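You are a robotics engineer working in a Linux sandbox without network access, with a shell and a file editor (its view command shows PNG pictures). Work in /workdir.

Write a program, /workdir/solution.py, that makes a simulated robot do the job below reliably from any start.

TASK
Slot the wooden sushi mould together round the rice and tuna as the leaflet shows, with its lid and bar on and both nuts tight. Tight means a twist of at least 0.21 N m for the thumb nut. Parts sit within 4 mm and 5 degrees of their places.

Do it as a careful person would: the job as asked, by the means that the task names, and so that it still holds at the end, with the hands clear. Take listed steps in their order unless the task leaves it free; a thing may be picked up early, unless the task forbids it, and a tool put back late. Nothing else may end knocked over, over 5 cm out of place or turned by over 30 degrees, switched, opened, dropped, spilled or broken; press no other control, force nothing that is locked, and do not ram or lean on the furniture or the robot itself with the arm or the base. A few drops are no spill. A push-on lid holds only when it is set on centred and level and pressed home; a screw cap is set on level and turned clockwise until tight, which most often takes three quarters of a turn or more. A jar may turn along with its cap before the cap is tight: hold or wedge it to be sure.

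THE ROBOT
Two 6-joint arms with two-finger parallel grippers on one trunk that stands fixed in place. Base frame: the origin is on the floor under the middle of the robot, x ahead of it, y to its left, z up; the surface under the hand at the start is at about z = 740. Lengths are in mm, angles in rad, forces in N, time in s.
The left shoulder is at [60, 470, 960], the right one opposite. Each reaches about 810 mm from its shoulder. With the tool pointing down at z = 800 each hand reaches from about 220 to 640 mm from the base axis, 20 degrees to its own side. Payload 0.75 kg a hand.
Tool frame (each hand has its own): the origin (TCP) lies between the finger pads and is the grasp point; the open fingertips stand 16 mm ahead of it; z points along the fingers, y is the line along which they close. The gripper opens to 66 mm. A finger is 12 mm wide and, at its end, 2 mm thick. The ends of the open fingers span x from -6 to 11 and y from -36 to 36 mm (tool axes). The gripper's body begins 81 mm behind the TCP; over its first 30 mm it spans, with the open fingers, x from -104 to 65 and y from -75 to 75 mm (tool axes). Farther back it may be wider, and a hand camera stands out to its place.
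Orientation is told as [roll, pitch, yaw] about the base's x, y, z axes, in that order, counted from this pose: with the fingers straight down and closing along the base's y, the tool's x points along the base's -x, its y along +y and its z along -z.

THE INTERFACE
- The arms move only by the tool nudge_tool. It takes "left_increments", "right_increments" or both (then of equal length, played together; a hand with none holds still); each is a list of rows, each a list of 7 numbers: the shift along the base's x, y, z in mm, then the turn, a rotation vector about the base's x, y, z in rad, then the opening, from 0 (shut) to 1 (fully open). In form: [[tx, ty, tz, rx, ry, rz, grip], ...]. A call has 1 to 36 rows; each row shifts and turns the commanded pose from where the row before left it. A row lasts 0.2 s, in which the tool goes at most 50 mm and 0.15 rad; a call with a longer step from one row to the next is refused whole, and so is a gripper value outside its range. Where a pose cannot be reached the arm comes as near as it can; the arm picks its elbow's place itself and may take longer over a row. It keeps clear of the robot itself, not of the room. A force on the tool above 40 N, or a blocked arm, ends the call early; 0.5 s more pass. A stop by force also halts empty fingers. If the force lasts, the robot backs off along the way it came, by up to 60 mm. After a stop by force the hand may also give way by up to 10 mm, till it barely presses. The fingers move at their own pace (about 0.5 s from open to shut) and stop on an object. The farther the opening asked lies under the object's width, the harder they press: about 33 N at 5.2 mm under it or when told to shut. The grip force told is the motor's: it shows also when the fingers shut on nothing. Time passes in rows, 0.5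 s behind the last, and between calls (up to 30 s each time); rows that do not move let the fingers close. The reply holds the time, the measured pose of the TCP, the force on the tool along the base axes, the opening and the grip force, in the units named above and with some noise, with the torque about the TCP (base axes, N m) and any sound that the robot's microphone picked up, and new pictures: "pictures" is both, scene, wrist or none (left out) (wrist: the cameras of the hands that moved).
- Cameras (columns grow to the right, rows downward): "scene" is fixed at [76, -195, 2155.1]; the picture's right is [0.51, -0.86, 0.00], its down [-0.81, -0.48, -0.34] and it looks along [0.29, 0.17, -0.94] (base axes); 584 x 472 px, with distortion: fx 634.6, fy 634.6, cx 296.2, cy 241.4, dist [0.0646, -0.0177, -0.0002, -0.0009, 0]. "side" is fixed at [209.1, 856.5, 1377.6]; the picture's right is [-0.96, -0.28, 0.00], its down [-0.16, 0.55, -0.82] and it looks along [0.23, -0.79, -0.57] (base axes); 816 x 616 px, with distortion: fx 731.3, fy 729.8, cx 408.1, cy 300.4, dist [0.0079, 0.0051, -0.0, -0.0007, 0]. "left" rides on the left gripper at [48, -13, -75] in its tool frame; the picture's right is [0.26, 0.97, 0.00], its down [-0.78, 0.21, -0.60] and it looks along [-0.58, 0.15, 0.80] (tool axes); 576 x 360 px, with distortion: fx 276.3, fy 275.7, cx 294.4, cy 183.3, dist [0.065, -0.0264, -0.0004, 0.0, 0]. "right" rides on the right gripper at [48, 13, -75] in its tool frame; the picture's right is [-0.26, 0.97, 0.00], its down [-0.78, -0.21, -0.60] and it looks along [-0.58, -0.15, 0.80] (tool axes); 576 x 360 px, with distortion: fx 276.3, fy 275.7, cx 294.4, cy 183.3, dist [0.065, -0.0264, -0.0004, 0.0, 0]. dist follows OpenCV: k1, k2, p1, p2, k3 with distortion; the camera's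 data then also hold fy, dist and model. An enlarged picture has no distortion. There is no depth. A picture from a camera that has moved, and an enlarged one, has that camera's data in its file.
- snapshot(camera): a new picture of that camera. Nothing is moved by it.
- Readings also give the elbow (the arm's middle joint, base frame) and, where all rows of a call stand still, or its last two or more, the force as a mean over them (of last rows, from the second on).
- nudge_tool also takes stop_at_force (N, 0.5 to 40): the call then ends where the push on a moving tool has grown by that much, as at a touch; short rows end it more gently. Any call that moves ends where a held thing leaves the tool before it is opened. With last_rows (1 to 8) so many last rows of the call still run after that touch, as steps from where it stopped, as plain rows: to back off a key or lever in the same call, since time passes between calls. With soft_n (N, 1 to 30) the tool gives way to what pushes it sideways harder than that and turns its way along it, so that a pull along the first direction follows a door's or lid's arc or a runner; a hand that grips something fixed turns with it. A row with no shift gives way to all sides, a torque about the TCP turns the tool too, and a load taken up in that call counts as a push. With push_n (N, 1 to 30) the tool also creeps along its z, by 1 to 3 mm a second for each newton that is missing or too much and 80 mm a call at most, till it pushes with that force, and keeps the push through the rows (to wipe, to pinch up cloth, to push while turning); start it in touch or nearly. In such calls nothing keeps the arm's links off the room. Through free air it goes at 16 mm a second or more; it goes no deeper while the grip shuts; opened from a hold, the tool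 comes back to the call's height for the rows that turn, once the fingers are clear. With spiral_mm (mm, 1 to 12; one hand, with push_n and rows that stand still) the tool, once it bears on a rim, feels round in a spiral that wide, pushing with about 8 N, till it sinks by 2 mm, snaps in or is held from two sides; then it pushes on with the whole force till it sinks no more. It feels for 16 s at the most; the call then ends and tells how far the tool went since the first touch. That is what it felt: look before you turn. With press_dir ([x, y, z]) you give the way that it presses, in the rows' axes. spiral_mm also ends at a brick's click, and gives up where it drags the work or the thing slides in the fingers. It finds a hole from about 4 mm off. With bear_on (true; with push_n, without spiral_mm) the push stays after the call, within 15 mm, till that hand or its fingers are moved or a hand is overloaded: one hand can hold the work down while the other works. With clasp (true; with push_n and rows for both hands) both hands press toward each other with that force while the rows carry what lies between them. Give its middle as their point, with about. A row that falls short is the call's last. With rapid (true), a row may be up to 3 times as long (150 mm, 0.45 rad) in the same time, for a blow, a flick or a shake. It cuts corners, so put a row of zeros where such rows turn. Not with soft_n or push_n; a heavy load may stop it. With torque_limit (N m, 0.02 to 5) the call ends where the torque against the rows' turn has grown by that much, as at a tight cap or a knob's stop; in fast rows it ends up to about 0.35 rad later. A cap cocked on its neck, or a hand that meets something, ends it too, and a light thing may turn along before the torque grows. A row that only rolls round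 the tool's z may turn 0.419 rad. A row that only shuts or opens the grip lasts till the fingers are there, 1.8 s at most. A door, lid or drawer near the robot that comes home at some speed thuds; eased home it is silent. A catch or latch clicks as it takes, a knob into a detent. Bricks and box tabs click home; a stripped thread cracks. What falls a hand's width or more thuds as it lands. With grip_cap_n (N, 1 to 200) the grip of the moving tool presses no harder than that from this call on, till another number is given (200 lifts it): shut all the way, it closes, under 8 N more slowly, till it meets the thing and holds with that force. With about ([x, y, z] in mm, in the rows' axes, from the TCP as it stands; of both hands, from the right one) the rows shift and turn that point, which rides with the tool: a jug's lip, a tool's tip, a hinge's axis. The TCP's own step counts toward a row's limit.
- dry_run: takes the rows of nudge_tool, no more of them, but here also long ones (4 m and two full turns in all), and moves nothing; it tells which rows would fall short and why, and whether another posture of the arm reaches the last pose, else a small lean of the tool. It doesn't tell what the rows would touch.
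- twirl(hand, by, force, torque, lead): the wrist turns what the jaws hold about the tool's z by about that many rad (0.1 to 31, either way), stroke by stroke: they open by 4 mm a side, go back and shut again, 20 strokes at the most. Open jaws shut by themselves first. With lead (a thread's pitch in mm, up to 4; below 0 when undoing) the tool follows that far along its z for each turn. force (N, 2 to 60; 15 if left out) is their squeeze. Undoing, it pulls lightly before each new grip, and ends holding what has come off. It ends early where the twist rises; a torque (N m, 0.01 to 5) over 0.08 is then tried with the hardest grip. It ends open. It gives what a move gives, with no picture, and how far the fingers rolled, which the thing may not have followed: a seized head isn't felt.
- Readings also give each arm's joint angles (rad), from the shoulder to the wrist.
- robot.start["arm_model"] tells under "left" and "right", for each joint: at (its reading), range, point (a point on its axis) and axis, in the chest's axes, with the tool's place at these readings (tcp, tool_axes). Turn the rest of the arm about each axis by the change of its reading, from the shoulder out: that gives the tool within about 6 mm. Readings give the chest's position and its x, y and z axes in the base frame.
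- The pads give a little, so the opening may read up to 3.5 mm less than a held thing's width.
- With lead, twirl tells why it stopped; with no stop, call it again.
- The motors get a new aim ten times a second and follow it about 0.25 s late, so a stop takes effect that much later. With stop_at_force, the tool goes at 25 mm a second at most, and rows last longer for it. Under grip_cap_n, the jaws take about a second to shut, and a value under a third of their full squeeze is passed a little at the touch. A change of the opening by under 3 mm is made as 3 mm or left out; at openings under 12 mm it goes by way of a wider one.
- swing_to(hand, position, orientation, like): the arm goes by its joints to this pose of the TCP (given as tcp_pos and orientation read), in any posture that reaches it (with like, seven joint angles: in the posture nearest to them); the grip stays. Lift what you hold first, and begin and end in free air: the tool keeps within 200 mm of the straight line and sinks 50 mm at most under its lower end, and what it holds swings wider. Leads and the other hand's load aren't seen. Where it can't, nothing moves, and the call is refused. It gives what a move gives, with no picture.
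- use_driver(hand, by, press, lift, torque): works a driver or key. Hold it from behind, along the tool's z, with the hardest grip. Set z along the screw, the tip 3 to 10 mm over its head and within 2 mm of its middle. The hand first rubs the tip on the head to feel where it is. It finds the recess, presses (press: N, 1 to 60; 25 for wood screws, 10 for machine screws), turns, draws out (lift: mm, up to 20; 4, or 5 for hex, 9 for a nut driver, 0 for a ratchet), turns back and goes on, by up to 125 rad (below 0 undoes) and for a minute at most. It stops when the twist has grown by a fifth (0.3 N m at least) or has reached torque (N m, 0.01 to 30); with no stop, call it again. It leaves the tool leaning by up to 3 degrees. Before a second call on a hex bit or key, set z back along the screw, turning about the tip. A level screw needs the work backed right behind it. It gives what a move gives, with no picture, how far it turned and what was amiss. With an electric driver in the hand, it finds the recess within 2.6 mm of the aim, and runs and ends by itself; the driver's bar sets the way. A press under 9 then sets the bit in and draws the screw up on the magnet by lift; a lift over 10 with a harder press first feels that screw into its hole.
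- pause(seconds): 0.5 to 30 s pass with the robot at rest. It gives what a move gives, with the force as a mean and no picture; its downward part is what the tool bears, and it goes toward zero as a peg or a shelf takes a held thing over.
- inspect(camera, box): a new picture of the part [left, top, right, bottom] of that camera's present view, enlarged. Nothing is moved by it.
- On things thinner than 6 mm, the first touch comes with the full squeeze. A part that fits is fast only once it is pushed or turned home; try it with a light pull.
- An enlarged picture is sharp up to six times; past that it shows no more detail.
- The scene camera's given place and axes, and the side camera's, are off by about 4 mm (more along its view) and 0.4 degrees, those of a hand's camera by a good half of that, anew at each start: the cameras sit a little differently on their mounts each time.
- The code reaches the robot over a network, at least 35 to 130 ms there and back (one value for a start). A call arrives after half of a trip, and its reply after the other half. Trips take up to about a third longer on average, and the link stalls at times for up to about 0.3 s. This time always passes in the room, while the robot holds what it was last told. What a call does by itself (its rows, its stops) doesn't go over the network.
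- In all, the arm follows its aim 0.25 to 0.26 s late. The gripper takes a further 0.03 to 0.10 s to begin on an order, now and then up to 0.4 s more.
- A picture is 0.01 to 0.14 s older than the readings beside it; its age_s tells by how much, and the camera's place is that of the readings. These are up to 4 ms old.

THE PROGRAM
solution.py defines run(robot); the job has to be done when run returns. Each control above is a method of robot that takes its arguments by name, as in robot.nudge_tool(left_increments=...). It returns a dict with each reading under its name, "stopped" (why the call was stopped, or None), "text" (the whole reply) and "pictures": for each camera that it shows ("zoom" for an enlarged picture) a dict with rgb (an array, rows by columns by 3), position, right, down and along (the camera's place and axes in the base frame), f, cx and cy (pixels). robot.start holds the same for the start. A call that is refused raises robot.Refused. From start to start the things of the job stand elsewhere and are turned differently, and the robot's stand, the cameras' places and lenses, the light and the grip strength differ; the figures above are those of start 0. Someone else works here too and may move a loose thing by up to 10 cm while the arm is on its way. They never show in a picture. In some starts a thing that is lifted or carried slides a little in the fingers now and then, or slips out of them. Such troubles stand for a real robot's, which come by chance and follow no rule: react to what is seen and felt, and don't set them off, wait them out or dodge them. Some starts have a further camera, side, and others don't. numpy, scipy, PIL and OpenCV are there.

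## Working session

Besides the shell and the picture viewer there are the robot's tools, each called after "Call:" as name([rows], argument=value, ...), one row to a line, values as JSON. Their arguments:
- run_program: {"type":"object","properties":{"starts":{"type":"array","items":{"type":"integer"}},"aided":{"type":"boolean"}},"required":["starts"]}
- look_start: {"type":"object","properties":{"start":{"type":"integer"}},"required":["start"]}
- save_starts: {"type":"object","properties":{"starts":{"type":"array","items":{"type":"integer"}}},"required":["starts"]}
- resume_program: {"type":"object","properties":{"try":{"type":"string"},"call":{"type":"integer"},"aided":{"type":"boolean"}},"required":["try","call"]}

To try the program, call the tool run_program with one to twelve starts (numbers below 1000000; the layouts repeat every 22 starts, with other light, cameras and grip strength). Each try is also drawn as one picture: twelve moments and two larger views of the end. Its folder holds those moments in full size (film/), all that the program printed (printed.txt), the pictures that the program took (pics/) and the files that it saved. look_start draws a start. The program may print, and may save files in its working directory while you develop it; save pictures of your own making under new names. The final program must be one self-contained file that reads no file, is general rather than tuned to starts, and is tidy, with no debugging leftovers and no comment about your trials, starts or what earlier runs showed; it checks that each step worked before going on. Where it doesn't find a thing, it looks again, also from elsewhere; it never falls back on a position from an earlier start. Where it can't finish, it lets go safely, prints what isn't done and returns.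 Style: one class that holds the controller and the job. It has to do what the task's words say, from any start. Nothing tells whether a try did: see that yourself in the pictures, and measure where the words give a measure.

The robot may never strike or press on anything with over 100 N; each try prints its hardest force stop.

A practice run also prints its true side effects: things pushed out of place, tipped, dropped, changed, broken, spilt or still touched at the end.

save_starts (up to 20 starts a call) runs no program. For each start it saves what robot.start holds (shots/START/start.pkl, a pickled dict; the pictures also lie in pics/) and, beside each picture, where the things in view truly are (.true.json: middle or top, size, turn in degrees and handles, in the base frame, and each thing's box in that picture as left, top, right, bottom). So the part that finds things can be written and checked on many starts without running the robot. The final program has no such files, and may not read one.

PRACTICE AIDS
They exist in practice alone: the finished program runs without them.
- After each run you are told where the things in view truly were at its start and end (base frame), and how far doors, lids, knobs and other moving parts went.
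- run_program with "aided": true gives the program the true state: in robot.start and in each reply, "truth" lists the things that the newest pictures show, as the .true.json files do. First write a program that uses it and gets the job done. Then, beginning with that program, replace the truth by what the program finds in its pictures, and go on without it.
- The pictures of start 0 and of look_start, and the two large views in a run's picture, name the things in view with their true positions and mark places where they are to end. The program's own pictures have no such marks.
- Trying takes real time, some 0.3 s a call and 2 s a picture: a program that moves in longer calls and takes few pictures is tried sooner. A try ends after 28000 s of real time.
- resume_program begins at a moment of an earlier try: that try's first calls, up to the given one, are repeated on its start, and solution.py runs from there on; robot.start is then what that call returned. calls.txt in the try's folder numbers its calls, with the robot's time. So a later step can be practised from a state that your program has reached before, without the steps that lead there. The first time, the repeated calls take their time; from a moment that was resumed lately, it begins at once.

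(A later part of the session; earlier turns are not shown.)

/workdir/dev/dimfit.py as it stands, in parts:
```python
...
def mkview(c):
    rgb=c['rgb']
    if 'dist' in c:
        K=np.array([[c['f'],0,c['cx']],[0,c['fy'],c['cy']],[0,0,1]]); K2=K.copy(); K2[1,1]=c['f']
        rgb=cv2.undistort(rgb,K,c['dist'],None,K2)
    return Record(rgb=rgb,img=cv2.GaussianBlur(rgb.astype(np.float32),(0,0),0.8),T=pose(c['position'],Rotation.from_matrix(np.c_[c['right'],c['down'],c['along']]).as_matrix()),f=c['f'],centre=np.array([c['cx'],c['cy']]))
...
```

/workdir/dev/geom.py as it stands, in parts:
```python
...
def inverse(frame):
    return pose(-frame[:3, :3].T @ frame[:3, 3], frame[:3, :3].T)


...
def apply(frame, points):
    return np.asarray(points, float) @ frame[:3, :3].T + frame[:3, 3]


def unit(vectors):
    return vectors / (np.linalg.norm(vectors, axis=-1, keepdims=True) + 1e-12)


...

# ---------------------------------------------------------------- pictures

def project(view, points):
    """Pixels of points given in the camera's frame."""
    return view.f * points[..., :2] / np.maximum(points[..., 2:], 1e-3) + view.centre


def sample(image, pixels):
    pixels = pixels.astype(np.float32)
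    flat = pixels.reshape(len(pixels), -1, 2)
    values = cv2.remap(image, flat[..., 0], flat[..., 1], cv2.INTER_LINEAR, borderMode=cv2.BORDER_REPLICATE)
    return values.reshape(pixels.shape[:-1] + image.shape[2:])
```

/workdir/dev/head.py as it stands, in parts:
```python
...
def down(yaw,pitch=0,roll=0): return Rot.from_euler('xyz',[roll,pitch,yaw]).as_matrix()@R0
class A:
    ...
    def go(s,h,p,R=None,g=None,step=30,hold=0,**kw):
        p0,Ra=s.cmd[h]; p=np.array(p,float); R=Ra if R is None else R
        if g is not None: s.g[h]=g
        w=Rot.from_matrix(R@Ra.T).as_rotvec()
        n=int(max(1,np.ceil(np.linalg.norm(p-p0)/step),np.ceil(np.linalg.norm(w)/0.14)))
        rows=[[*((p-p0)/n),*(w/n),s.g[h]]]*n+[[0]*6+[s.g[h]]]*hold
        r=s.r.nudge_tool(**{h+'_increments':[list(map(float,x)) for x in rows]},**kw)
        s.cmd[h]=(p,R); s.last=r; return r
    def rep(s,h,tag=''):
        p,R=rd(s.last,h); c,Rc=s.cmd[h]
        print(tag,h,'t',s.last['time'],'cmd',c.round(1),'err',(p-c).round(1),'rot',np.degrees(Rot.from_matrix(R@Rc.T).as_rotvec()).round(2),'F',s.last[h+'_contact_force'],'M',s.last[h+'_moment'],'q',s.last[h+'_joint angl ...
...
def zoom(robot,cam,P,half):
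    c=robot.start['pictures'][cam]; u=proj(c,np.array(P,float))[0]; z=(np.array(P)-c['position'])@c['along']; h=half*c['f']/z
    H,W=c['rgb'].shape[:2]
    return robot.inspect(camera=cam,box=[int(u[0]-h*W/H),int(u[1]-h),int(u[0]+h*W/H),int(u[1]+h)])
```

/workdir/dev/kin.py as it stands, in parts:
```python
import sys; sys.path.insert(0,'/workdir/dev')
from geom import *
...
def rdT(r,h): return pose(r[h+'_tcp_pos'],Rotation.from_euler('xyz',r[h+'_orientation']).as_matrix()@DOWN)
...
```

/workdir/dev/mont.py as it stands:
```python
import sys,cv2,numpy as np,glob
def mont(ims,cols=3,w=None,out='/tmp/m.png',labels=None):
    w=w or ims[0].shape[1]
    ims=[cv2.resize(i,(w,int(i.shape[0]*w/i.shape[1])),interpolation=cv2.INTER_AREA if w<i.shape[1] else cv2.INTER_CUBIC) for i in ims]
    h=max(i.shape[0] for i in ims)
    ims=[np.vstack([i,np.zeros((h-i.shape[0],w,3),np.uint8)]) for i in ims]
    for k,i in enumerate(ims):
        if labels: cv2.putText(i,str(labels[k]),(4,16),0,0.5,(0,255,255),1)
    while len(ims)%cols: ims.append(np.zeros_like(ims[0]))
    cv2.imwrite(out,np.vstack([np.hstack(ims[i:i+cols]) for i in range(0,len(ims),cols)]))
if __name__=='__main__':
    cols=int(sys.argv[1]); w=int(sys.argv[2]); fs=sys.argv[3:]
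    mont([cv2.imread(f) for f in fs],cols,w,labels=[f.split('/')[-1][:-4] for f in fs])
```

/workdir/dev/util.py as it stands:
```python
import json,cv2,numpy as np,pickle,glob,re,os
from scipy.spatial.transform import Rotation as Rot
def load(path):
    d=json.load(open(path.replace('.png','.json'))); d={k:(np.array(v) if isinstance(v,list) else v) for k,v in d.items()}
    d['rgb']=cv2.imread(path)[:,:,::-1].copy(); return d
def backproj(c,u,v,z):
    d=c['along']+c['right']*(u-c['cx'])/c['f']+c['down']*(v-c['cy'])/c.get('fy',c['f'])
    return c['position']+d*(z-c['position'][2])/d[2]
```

```bash
cd /workdir
cat > solution.py <<'E'
import sys; sys.path.insert(0,'/workdir/dev')
from kin import *
from head import A,down,zoom
def run(robot):
    a=A(robot)
    for h in('left','right'): a.cmd[h]=(a.cmd[h][0],down(0))
    RL=cv2.Rodrigues(np.radians([2.6,2.8,.8]))[0]@down(-1.57); RR=cv2.Rodrigues(np.radians([-5.25,-.2,3.8]))[0]@down(1.57)
    pl=np.array([452+3,146+3,0.]); pr=np.array([452+3,-106-8,0.])
    a.go('left',pl+[0,0,950],RL); a.go('right',pr+[0,0,950],RR)
    a.go('left',pl+[0,0,815],step=15,hold=2); a.rep('left'); a.go('right',pr+[0,0,815],step=15,hold=2); a.rep('right')
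    robot.snapshot(camera='side')
    def both(d,n,g):
        row=[*map(float,np.array(d)/n),0,0,0,g]
        a.last=robot.nudge_tool(left_increments=[row]*n+[[0]*6+[g]]*3,right_increments=[row]*n+[[0]*6+[g]]*3)
        for h in('left','right'): a.cmd[h]=(a.cmd[h][0]+d,a.cmd[h][1]); a.g[h]=g; a.rep(h)
    both([0,0,0],4,0); both([0,0,20],6,0); both([0,0,20],6,0); zoom(robot,'side',[452,20,820],200)
    both([-177,-40,0],20,0); zoom(robot,'side',[275,0,820],200); both([0,0,-30],10,0); both([0,0,-20],10,0); both([0,0,0],4,1); both([0,0,130],10,1)
    a.go('left',[330,330,1000]); a.go('right',[330,-330,1000]); robot.snapshot(camera='side'); robot.snapshot(camera='scene')
E
```

```text
(no output)
```

Call:
run_program(starts=[7])

```text
start 7: the program ran to its end; ended at 42 s after 19 calls; force stops 0; side effects: none; picture: runs/010_start7/film.png
truly, at the start (base frame, mm): mould base middle [452.0, 20.0, 815.0], turned -90.0 degrees; rice bar middle [362.0, 347.0, 761.0], turned -50.0 degrees; tuna slice middle [499.0, 392.0, 754.0], turned 162.0 degrees; tuna slice middle [460.0, 220.0, 754.0], turned 1.0 degrees; long wall middle [392.0, -260.0, 774.0], turned -90.0 degrees; long wall middle [447.0, -260.0, 774.0], turned -90.0 degrees; end wall middle [507.0, -215.0, 774.0], turned -90.0 degrees; end wall middle [562.0, -215.0, 774.0], turned -90.0 degrees; mould lid middle [608.0, 273.0, 765.0], turned -112.0 degrees; clamp bar middle [567.0, 20.0, 756.0], turned -90.0 degrees; thumb nut middle [578.0, -313.0, 757.0], turned -77.0 degrees; thumb nut middle [585.0, -423.0, 748.0], turned 110.0 degrees; black cutting board middle [507.0, 20.0, 748.0], turned -90.0 degrees
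truly, at the end (base frame, mm): mould base middle [271.0, -17.0, 806.0], turned -91.0 degrees; rice bar middle [362.0, 347.0, 761.0], turned -50.0 degrees; tuna slice middle [499.0, 392.0, 754.0], turned 162.0 degrees; tuna slice middle [460.0, 220.0, 754.0], turned 1.0 degrees; long wall middle [392.0, -261.0, 774.0], turned -90.0 degrees; long wall middle [447.0, -260.0, 774.0], turned -90.0 degrees; end wall middle [507.0, -215.0, 774.0], turned -90.0 degrees; end wall middle [562.0, -215.0, 774.0], turned -90.0 degrees; mould lid middle [608.0, 273.0, 765.0], turned -112.0 degrees; clamp bar middle [567.0, 20.0, 756.0], turned -90.0 degrees; thumb nut middle [578.0, -313.0, 757.0], turned -77.0 degrees; thumb nut middle [585.0, -423.0, 748.0], turned 110.0 degrees; black cutting board middle [507.0, 20.0, 748.0], turned -90.0 degrees
1.232, 0.003, 1.265, -0.883] gap 16.8 None
 right t 16.8 cmd [ 455. -114.  835.] err [ -4.3  -4.9 -15.8] rot [-1.36  1.94  0.23] F [3.0, 2.9, -6.0] M [0.02, -0.26, 0.05] q [0.757, 0.833, 0.0, 1.079, -0.068, 1.33, -0.866] gap 14.6 None
 left t 19.2 cmd [455. 149. 855.] err [-11.1   2.6 -25.8] rot [ 1.95  3.29 -0.99] F [4.6, -4.5, -12.1] M [-0.07, -0.05, -0.01] q [0.691, 0.745, 0.0, 1.21, 0.003, 1.319, -0.885] gap 16.7 None
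 right t 19.2 cmd [ 455. -114.  855.] err [ -9.2  -4.4 -27.6] rot [-2.37  3.12  0.3 ] F [4.1, 4.3, -13.4] M [0.08, -0.18, 0.0] q [0.763, 0.833, 0.0, 1.054, -0.065, 1.384, -0.866] gap 14.3 None
 left t 24.6 cmd [278. 109. 855.] err [ -0.4   7.1 -13.6] rot [ 2.47  1.53 -0.58] F [6.8, -11.4, -10.6] M [0.28, 0.05, -0.12] q [1.011, 0.459, 0.0, 1.684, 0.019, 1.114, -0.564] gap 16.7 None
 right t 24.6 cmd [ 278. -154.  855.] err [  0.5  -5.5 -10. ] rot [-1.97  1.66  0.24] F [6.2, 9.9, -10.4] M [-0.34, 0.09, 0.08] q [0.986, 0.358, 0.0, 1.845, -0.059, 1.058, -0.625] gap 14.3 None
 left t 28.0 cmd [278. 109. 825.] err [ 1.   7.1 -0.4] rot [ 1.27  0.73 -0.12] F [0.2, 1.7, -2.3] M [0.26, 0.12, 0.0] q [1.009, 0.478, 0.0, 1.717, 0.019, 1.035, -0.56] gap 16.7 None
 right t 28.0 cmd [ 278. -154.  825.] err [ 1.  -5.7  0.9] rot [-0.83  0.89  0.23] F [1.1, -0.5, -3.0] M [-0.33, 0.13, 0.04] q [0.983, 0.382, 0.0, 1.88, -0.063, 0.972, -0.621] gap 14.3 None
 left t 31.3 cmd [278. 109. 805.] err [-0.6  6.3  5.6] rot [ 1.15  0.72 -0.35] F [-3.1, 5.8, 10.5] M [0.28, -0.14, -0.05] q [1.012, 0.504, 0.0, 1.728, 0.019, 0.998, -0.56] gap 17.0 None
 right t 31.3 cmd [ 278. -154.  805.] err [-0.7 -5.8  5.2] rot [-0.95  0.99  0.33] F [-4.0, -6.3, 12.1] M [-0.1, 0.12, 0.02] q [0.986, 0.415, 0.0, 1.892, -0.065, 0.932, -0.616] gap 14.3 None
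 left t 33.7 cmd [278. 109. 805.] err [-0.2  3.5  2.3] rot [ 0.47  0.49 -0.14] F [-2.0, 1.5, 1.9] M [0.04, 0.0, -0.04] q [1.014, 0.511, 0.0, 1.73, 0.024, 0.979, -0.56] gap 65.6 None
 right t 33.7 cmd [ 278. -154.  805.] err [ 0.9 -3.6  3.3] rot [-0.4   0.52  0.1 ] F [-2.4, -4.1, 2.0] M [0.07, -0.01, -0.02] q [0.988, 0.421, 0.0, 1.892, -0.066, 0.915, -0.609] gap 65.6 None
 left t 37.0 cmd [278. 109. 935.] err [-0.2  3.5 -8.9] rot [ 1.78  1.53 -0.3 ] F [0.1, -0.4, -5.3] M [-0.2, -0.05, 0.0] q [1.012, 0.34, 0.0, 1.564, 0.023, 1.342, -0.557] gap 65.6 None
 right t 37.0 cmd [ 278. -154.  935.] err [ 0.6 -4.  -7.3] rot [-1.7   1.12  0.02] F [1.2, -0.1, -4.5] M [0.16, -0.18, 0.01] q [0.99, 0.223, 0.0, 1.735, -0.058, 1.293, -0.63] gap 65.6 None
```

```bash
cd /workdir; python3 dev/mont.py 3 640 $(ls runs/010_start7/pics/*.png | grep -v /000_)
```

```text
(no output)
```

View /tmp/m.png

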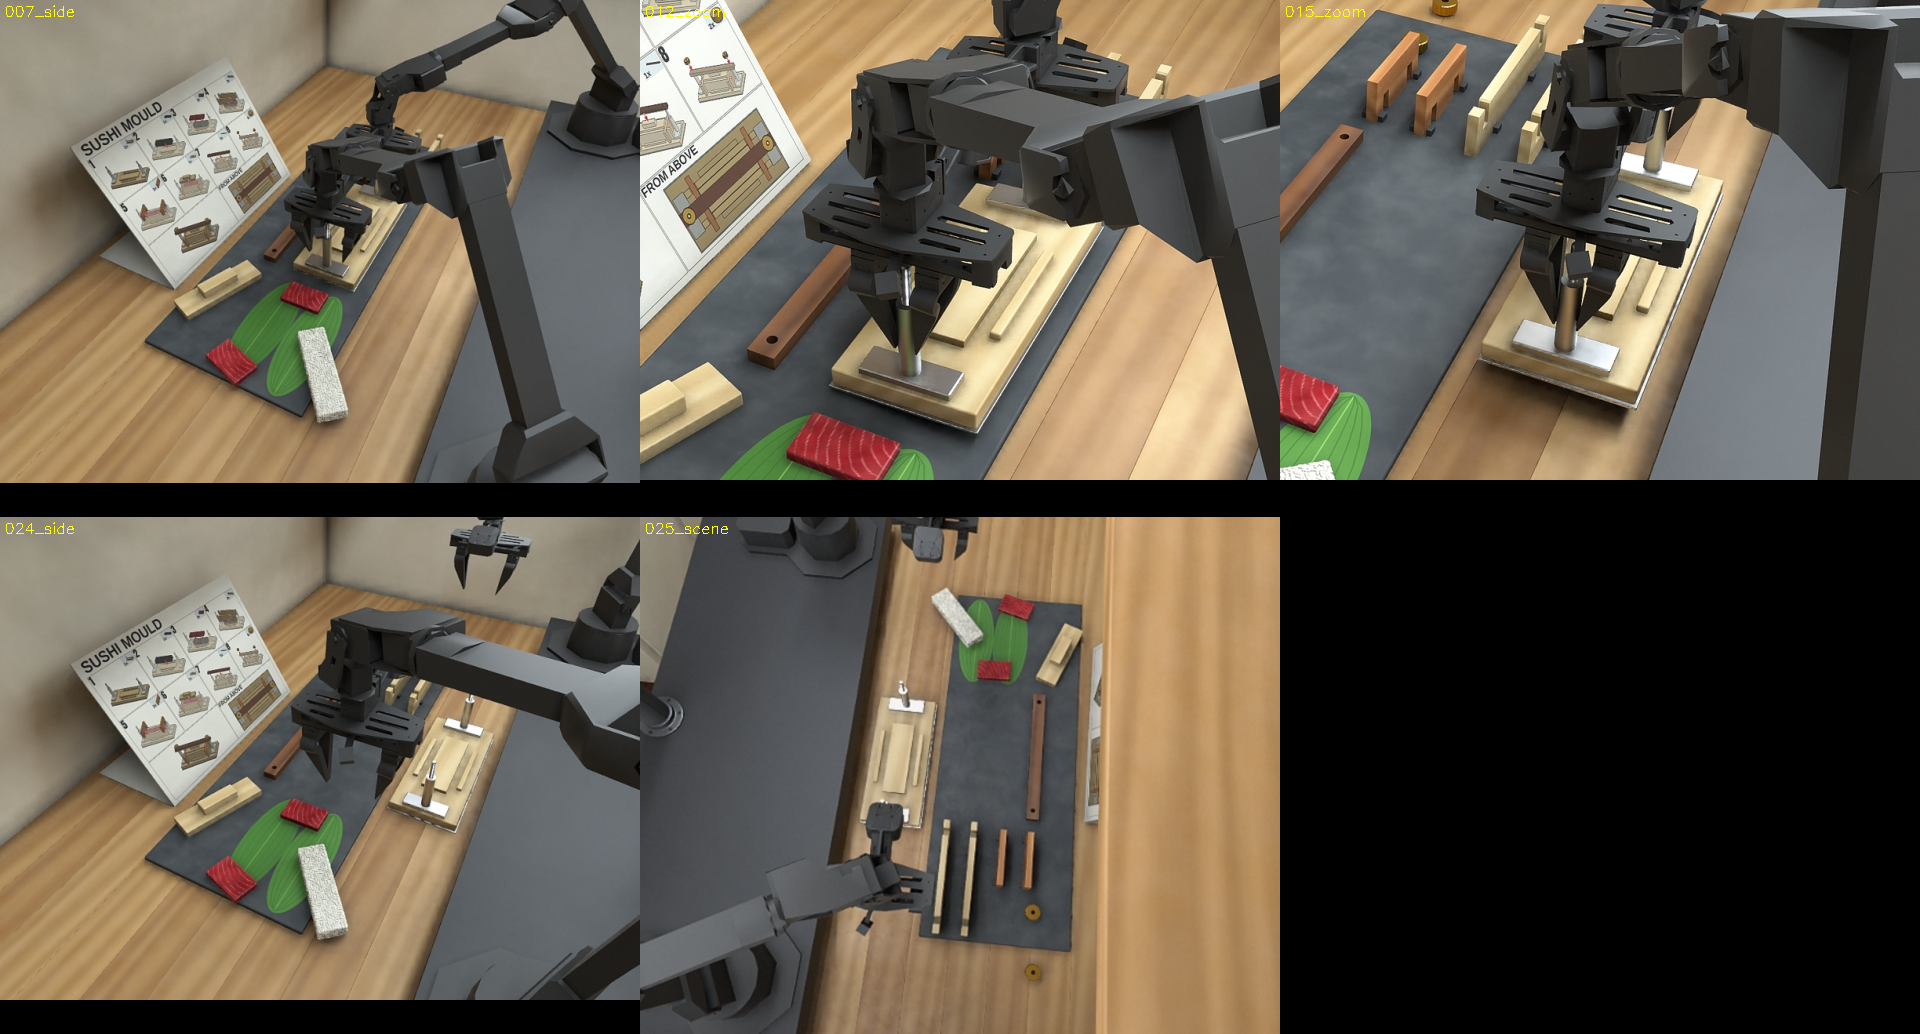

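```bash
cd /workdir; python3 - <<'E'
import sys; sys.path.insert(0,'/workdir/dev')
from dimfit import *
import pickle
from mont import mont
def ortho(v,z,x0=50,x1=800,y0=-600,y1=600,res=2.):
    xs=np.arange(x1,x0,-res); ys=np.arange(y1,y0,-res); G=np.stack(np.meshgrid(xs,ys,[z],indexing='ij'),-1)[:,:,0]
    im=sample(v.rgb,project(v,apply(inverse(v.T),G)))[:,:,::-1].copy()
    for x in(150,200,250,300,350): cv2.line(im,(0,int((x1-x)/res)),(30,int((x1-x)/res)),(0,255,0)); cv2.line(im,(290,int((x1-x)/res)),(300,int((x1-x)/res)),(0,255,0)); cv2.putText(im,str(x),(32,int((x1-x)/res)+4),0,.35,(0,255,0))
    return im
S=[0,1,5,7,9,14,21,22,35]
mont([ortho(mkview(pickle.load(open(f'shots/{s}/start.pkl','rb'))['pictures']['scene']),740) for s in S],3,labels=S)
E
```

```text
(no output)
```

View /tmp/m.png

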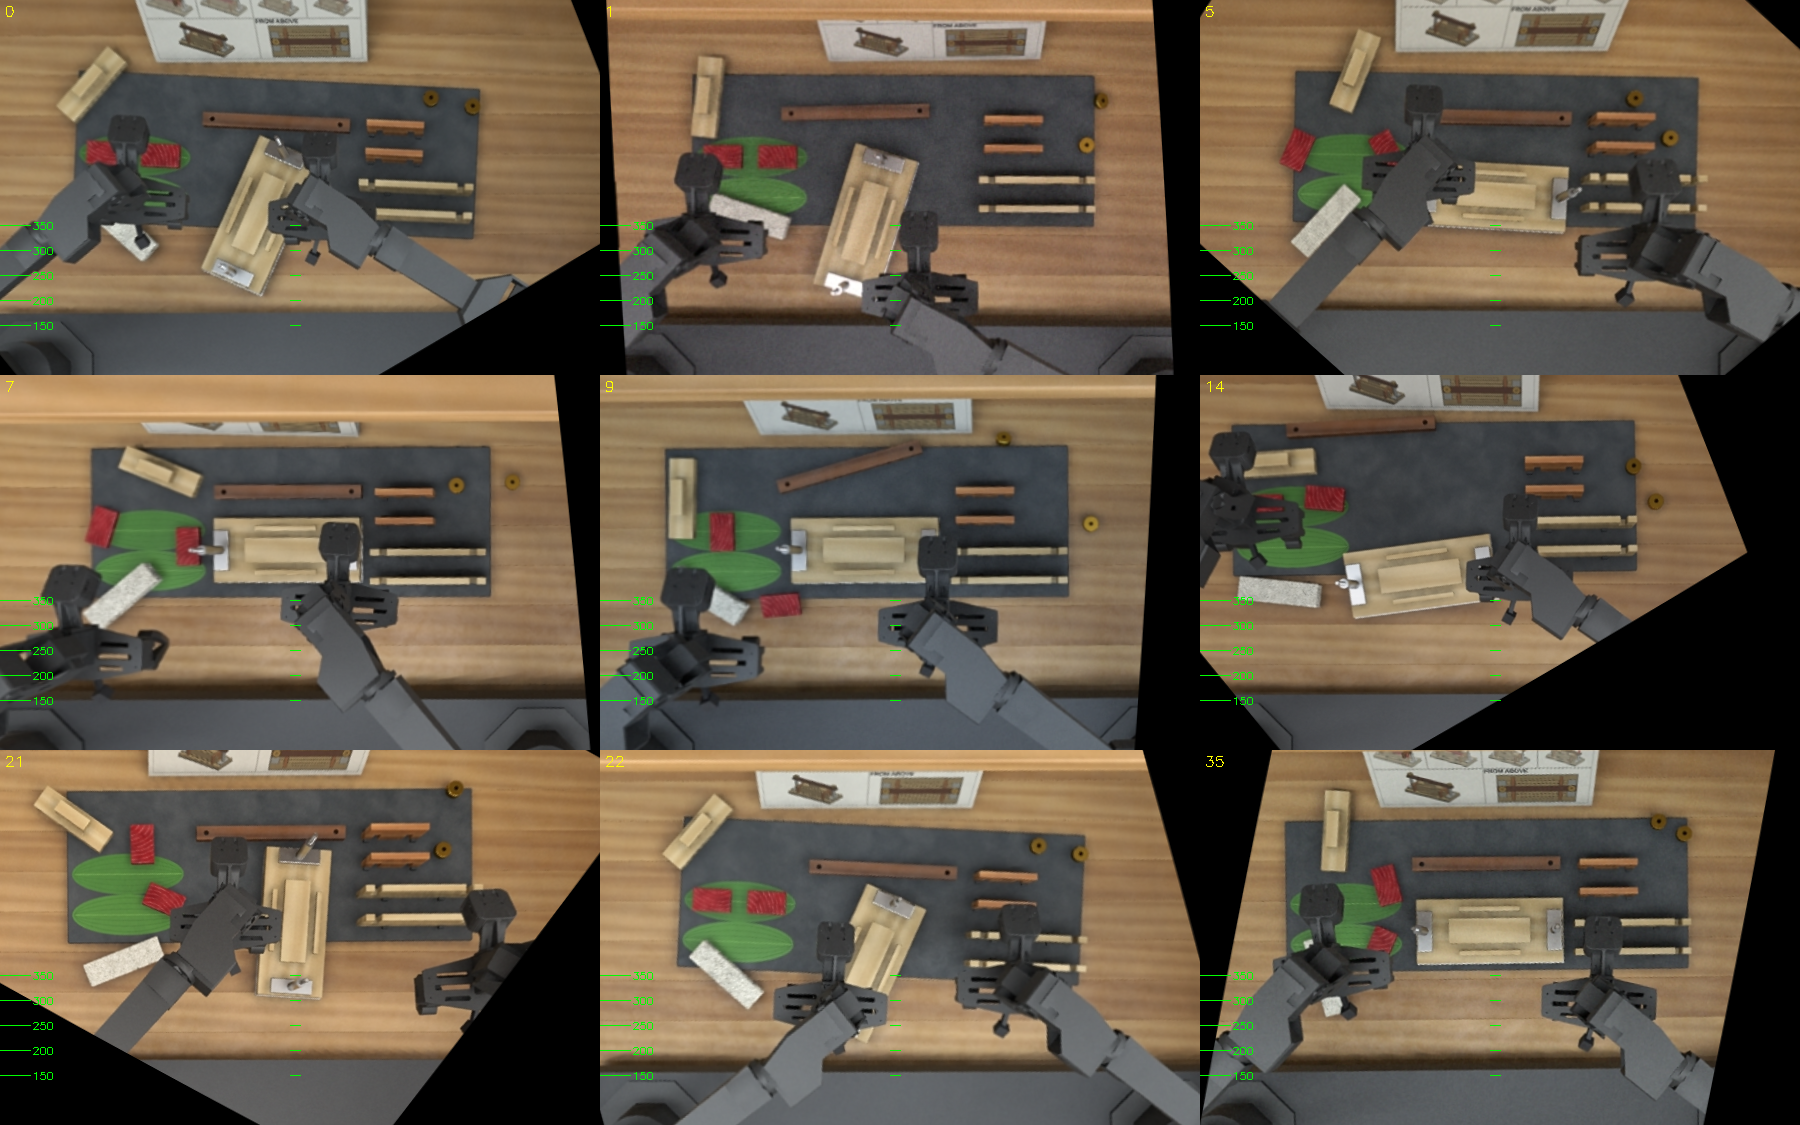

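```bash
cd /workdir
cat > solution.py <<'E'
import sys; sys.path.insert(0,'/workdir/dev')
from kin import *
from head import A,down,zoom
import pickle
def run(robot):
    a=A(robot); L=[]
    for h in('left','right'): a.cmd[h]=(a.cmd[h][0],down(0))
    a.go('left',[330,560,950])
    h='right'; c=robot.start['pictures']['side']; P=np.array([330,-130,1000.]); s=unit(P-c['position'])
    z=unit(-Z-s*(s@-Z)); 
    for k,(x,g) in enumerate([(-s,1),(-s,.18),(np.cross(z,s),.18)]):
        a.go(h,P,np.c_[x,np.cross(z,x),z],g=g,hold=5); T=rdT(a.last,h)
        L.append((T,zoom(robot,'side',apply(T,[0,0,-45]),100)['pictures']['zoom']))
    for g in(1,.7,.45,.18):
        a.go(h,[260,-480,830],down(1.57),g=g,hold=5); L.append((rdT(a.last,h),a.last[h+'_finger_gap'],robot.inspect(camera=h,box=[0,0,576,360])['pictures']['zoom'],robot.inspect(camera=h,box=[176,60,416,210])['pictures']['zoom']))
    pickle.dump(L,open('log.pkl','wb'))
E
```

```text
(no output)
```

Call:
run_program(starts=[7])

```text
start 7: the program ran to its end; ended at 26 s after 19 calls; force stops 0; side effects: none; picture: runs/011_start7/film.png
truly, at the start (base frame, mm): mould base middle [452.0, 20.0, 815.0], turned -90.0 degrees; rice bar middle [362.0, 347.0, 761.0], turned -50.0 degrees; tuna slice middle [499.0, 392.0, 754.0], turned 162.0 degrees; tuna slice middle [460.0, 220.0, 754.0], turned 1.0 degrees; long wall middle [392.0, -260.0, 774.0], turned -90.0 degrees; long wall middle [447.0, -260.0, 774.0], turned -90.0 degrees; end wall middle [507.0, -215.0, 774.0], turned -90.0 degrees; end wall middle [562.0, -215.0, 774.0], turned -90.0 degrees; mould lid middle [608.0, 273.0, 765.0], turned -112.0 degrees; clamp bar middle [567.0, 20.0, 756.0], turned -90.0 degrees; thumb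 nut middle [578.0, -313.0, 757.0], turned -77.0 degrees; thumb nut middle [585.0, -423.0, 748.0], turned 110.0 degrees; black cutting board middle [507.0, 20.0, 748.0], turned -90.0 degrees
truly, at the end (base frame, mm): mould base middle [452.0, 20.0, 815.0], turned -90.0 degrees; rice bar middle [362.0, 347.0, 761.0], turned -50.0 degrees; tuna slice middle [499.0, 392.0, 754.0], turned 162.0 degrees; tuna slice middle [460.0, 220.0, 754.0], turned 1.0 degrees; long wall middle [392.0, -260.0, 774.0], turned -90.0 degrees; long wall middle [447.0, -260.0, 774.0], turned -90.0 degrees; end wall middle [507.0, -215.0, 774.0], turned -90.0 degrees; end wall middle [562.0, -215.0, 774.0], turned -90.0 degrees; mould lid middle [608.0, 273.0, 765.0], turned -112.0 degrees; clamp bar middle [567.0, 20.0, 756.0], turned -90.0 degrees; thumb nut middle [578.0, -313.0, 757.0], turned -77.0 degrees; thumb nut middle [585.0, -423.0, 748.0], turned 110.0 degrees
```

```bash
cd /workdir; ls; ls dev runs; wc -l dev/*.py
```

```text
dev
pics
runs
shots
solution.py
start0
dev:
__pycache__
dimfit.py
geom.py
head.py
kin.py
mont.py
util.py

runs:
003_start0
004_start0
005_start0
006_start7
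007_start11
007_start21
007_start5
007_start6
008_start7
009_start7
010_start7
011_start7
   83 dev/dimfit.py
  164 dev/geom.py
   29 dev/head.py
   29 dev/kin.py
   13 dev/mont.py
    8 dev/util.py
  326 total
```

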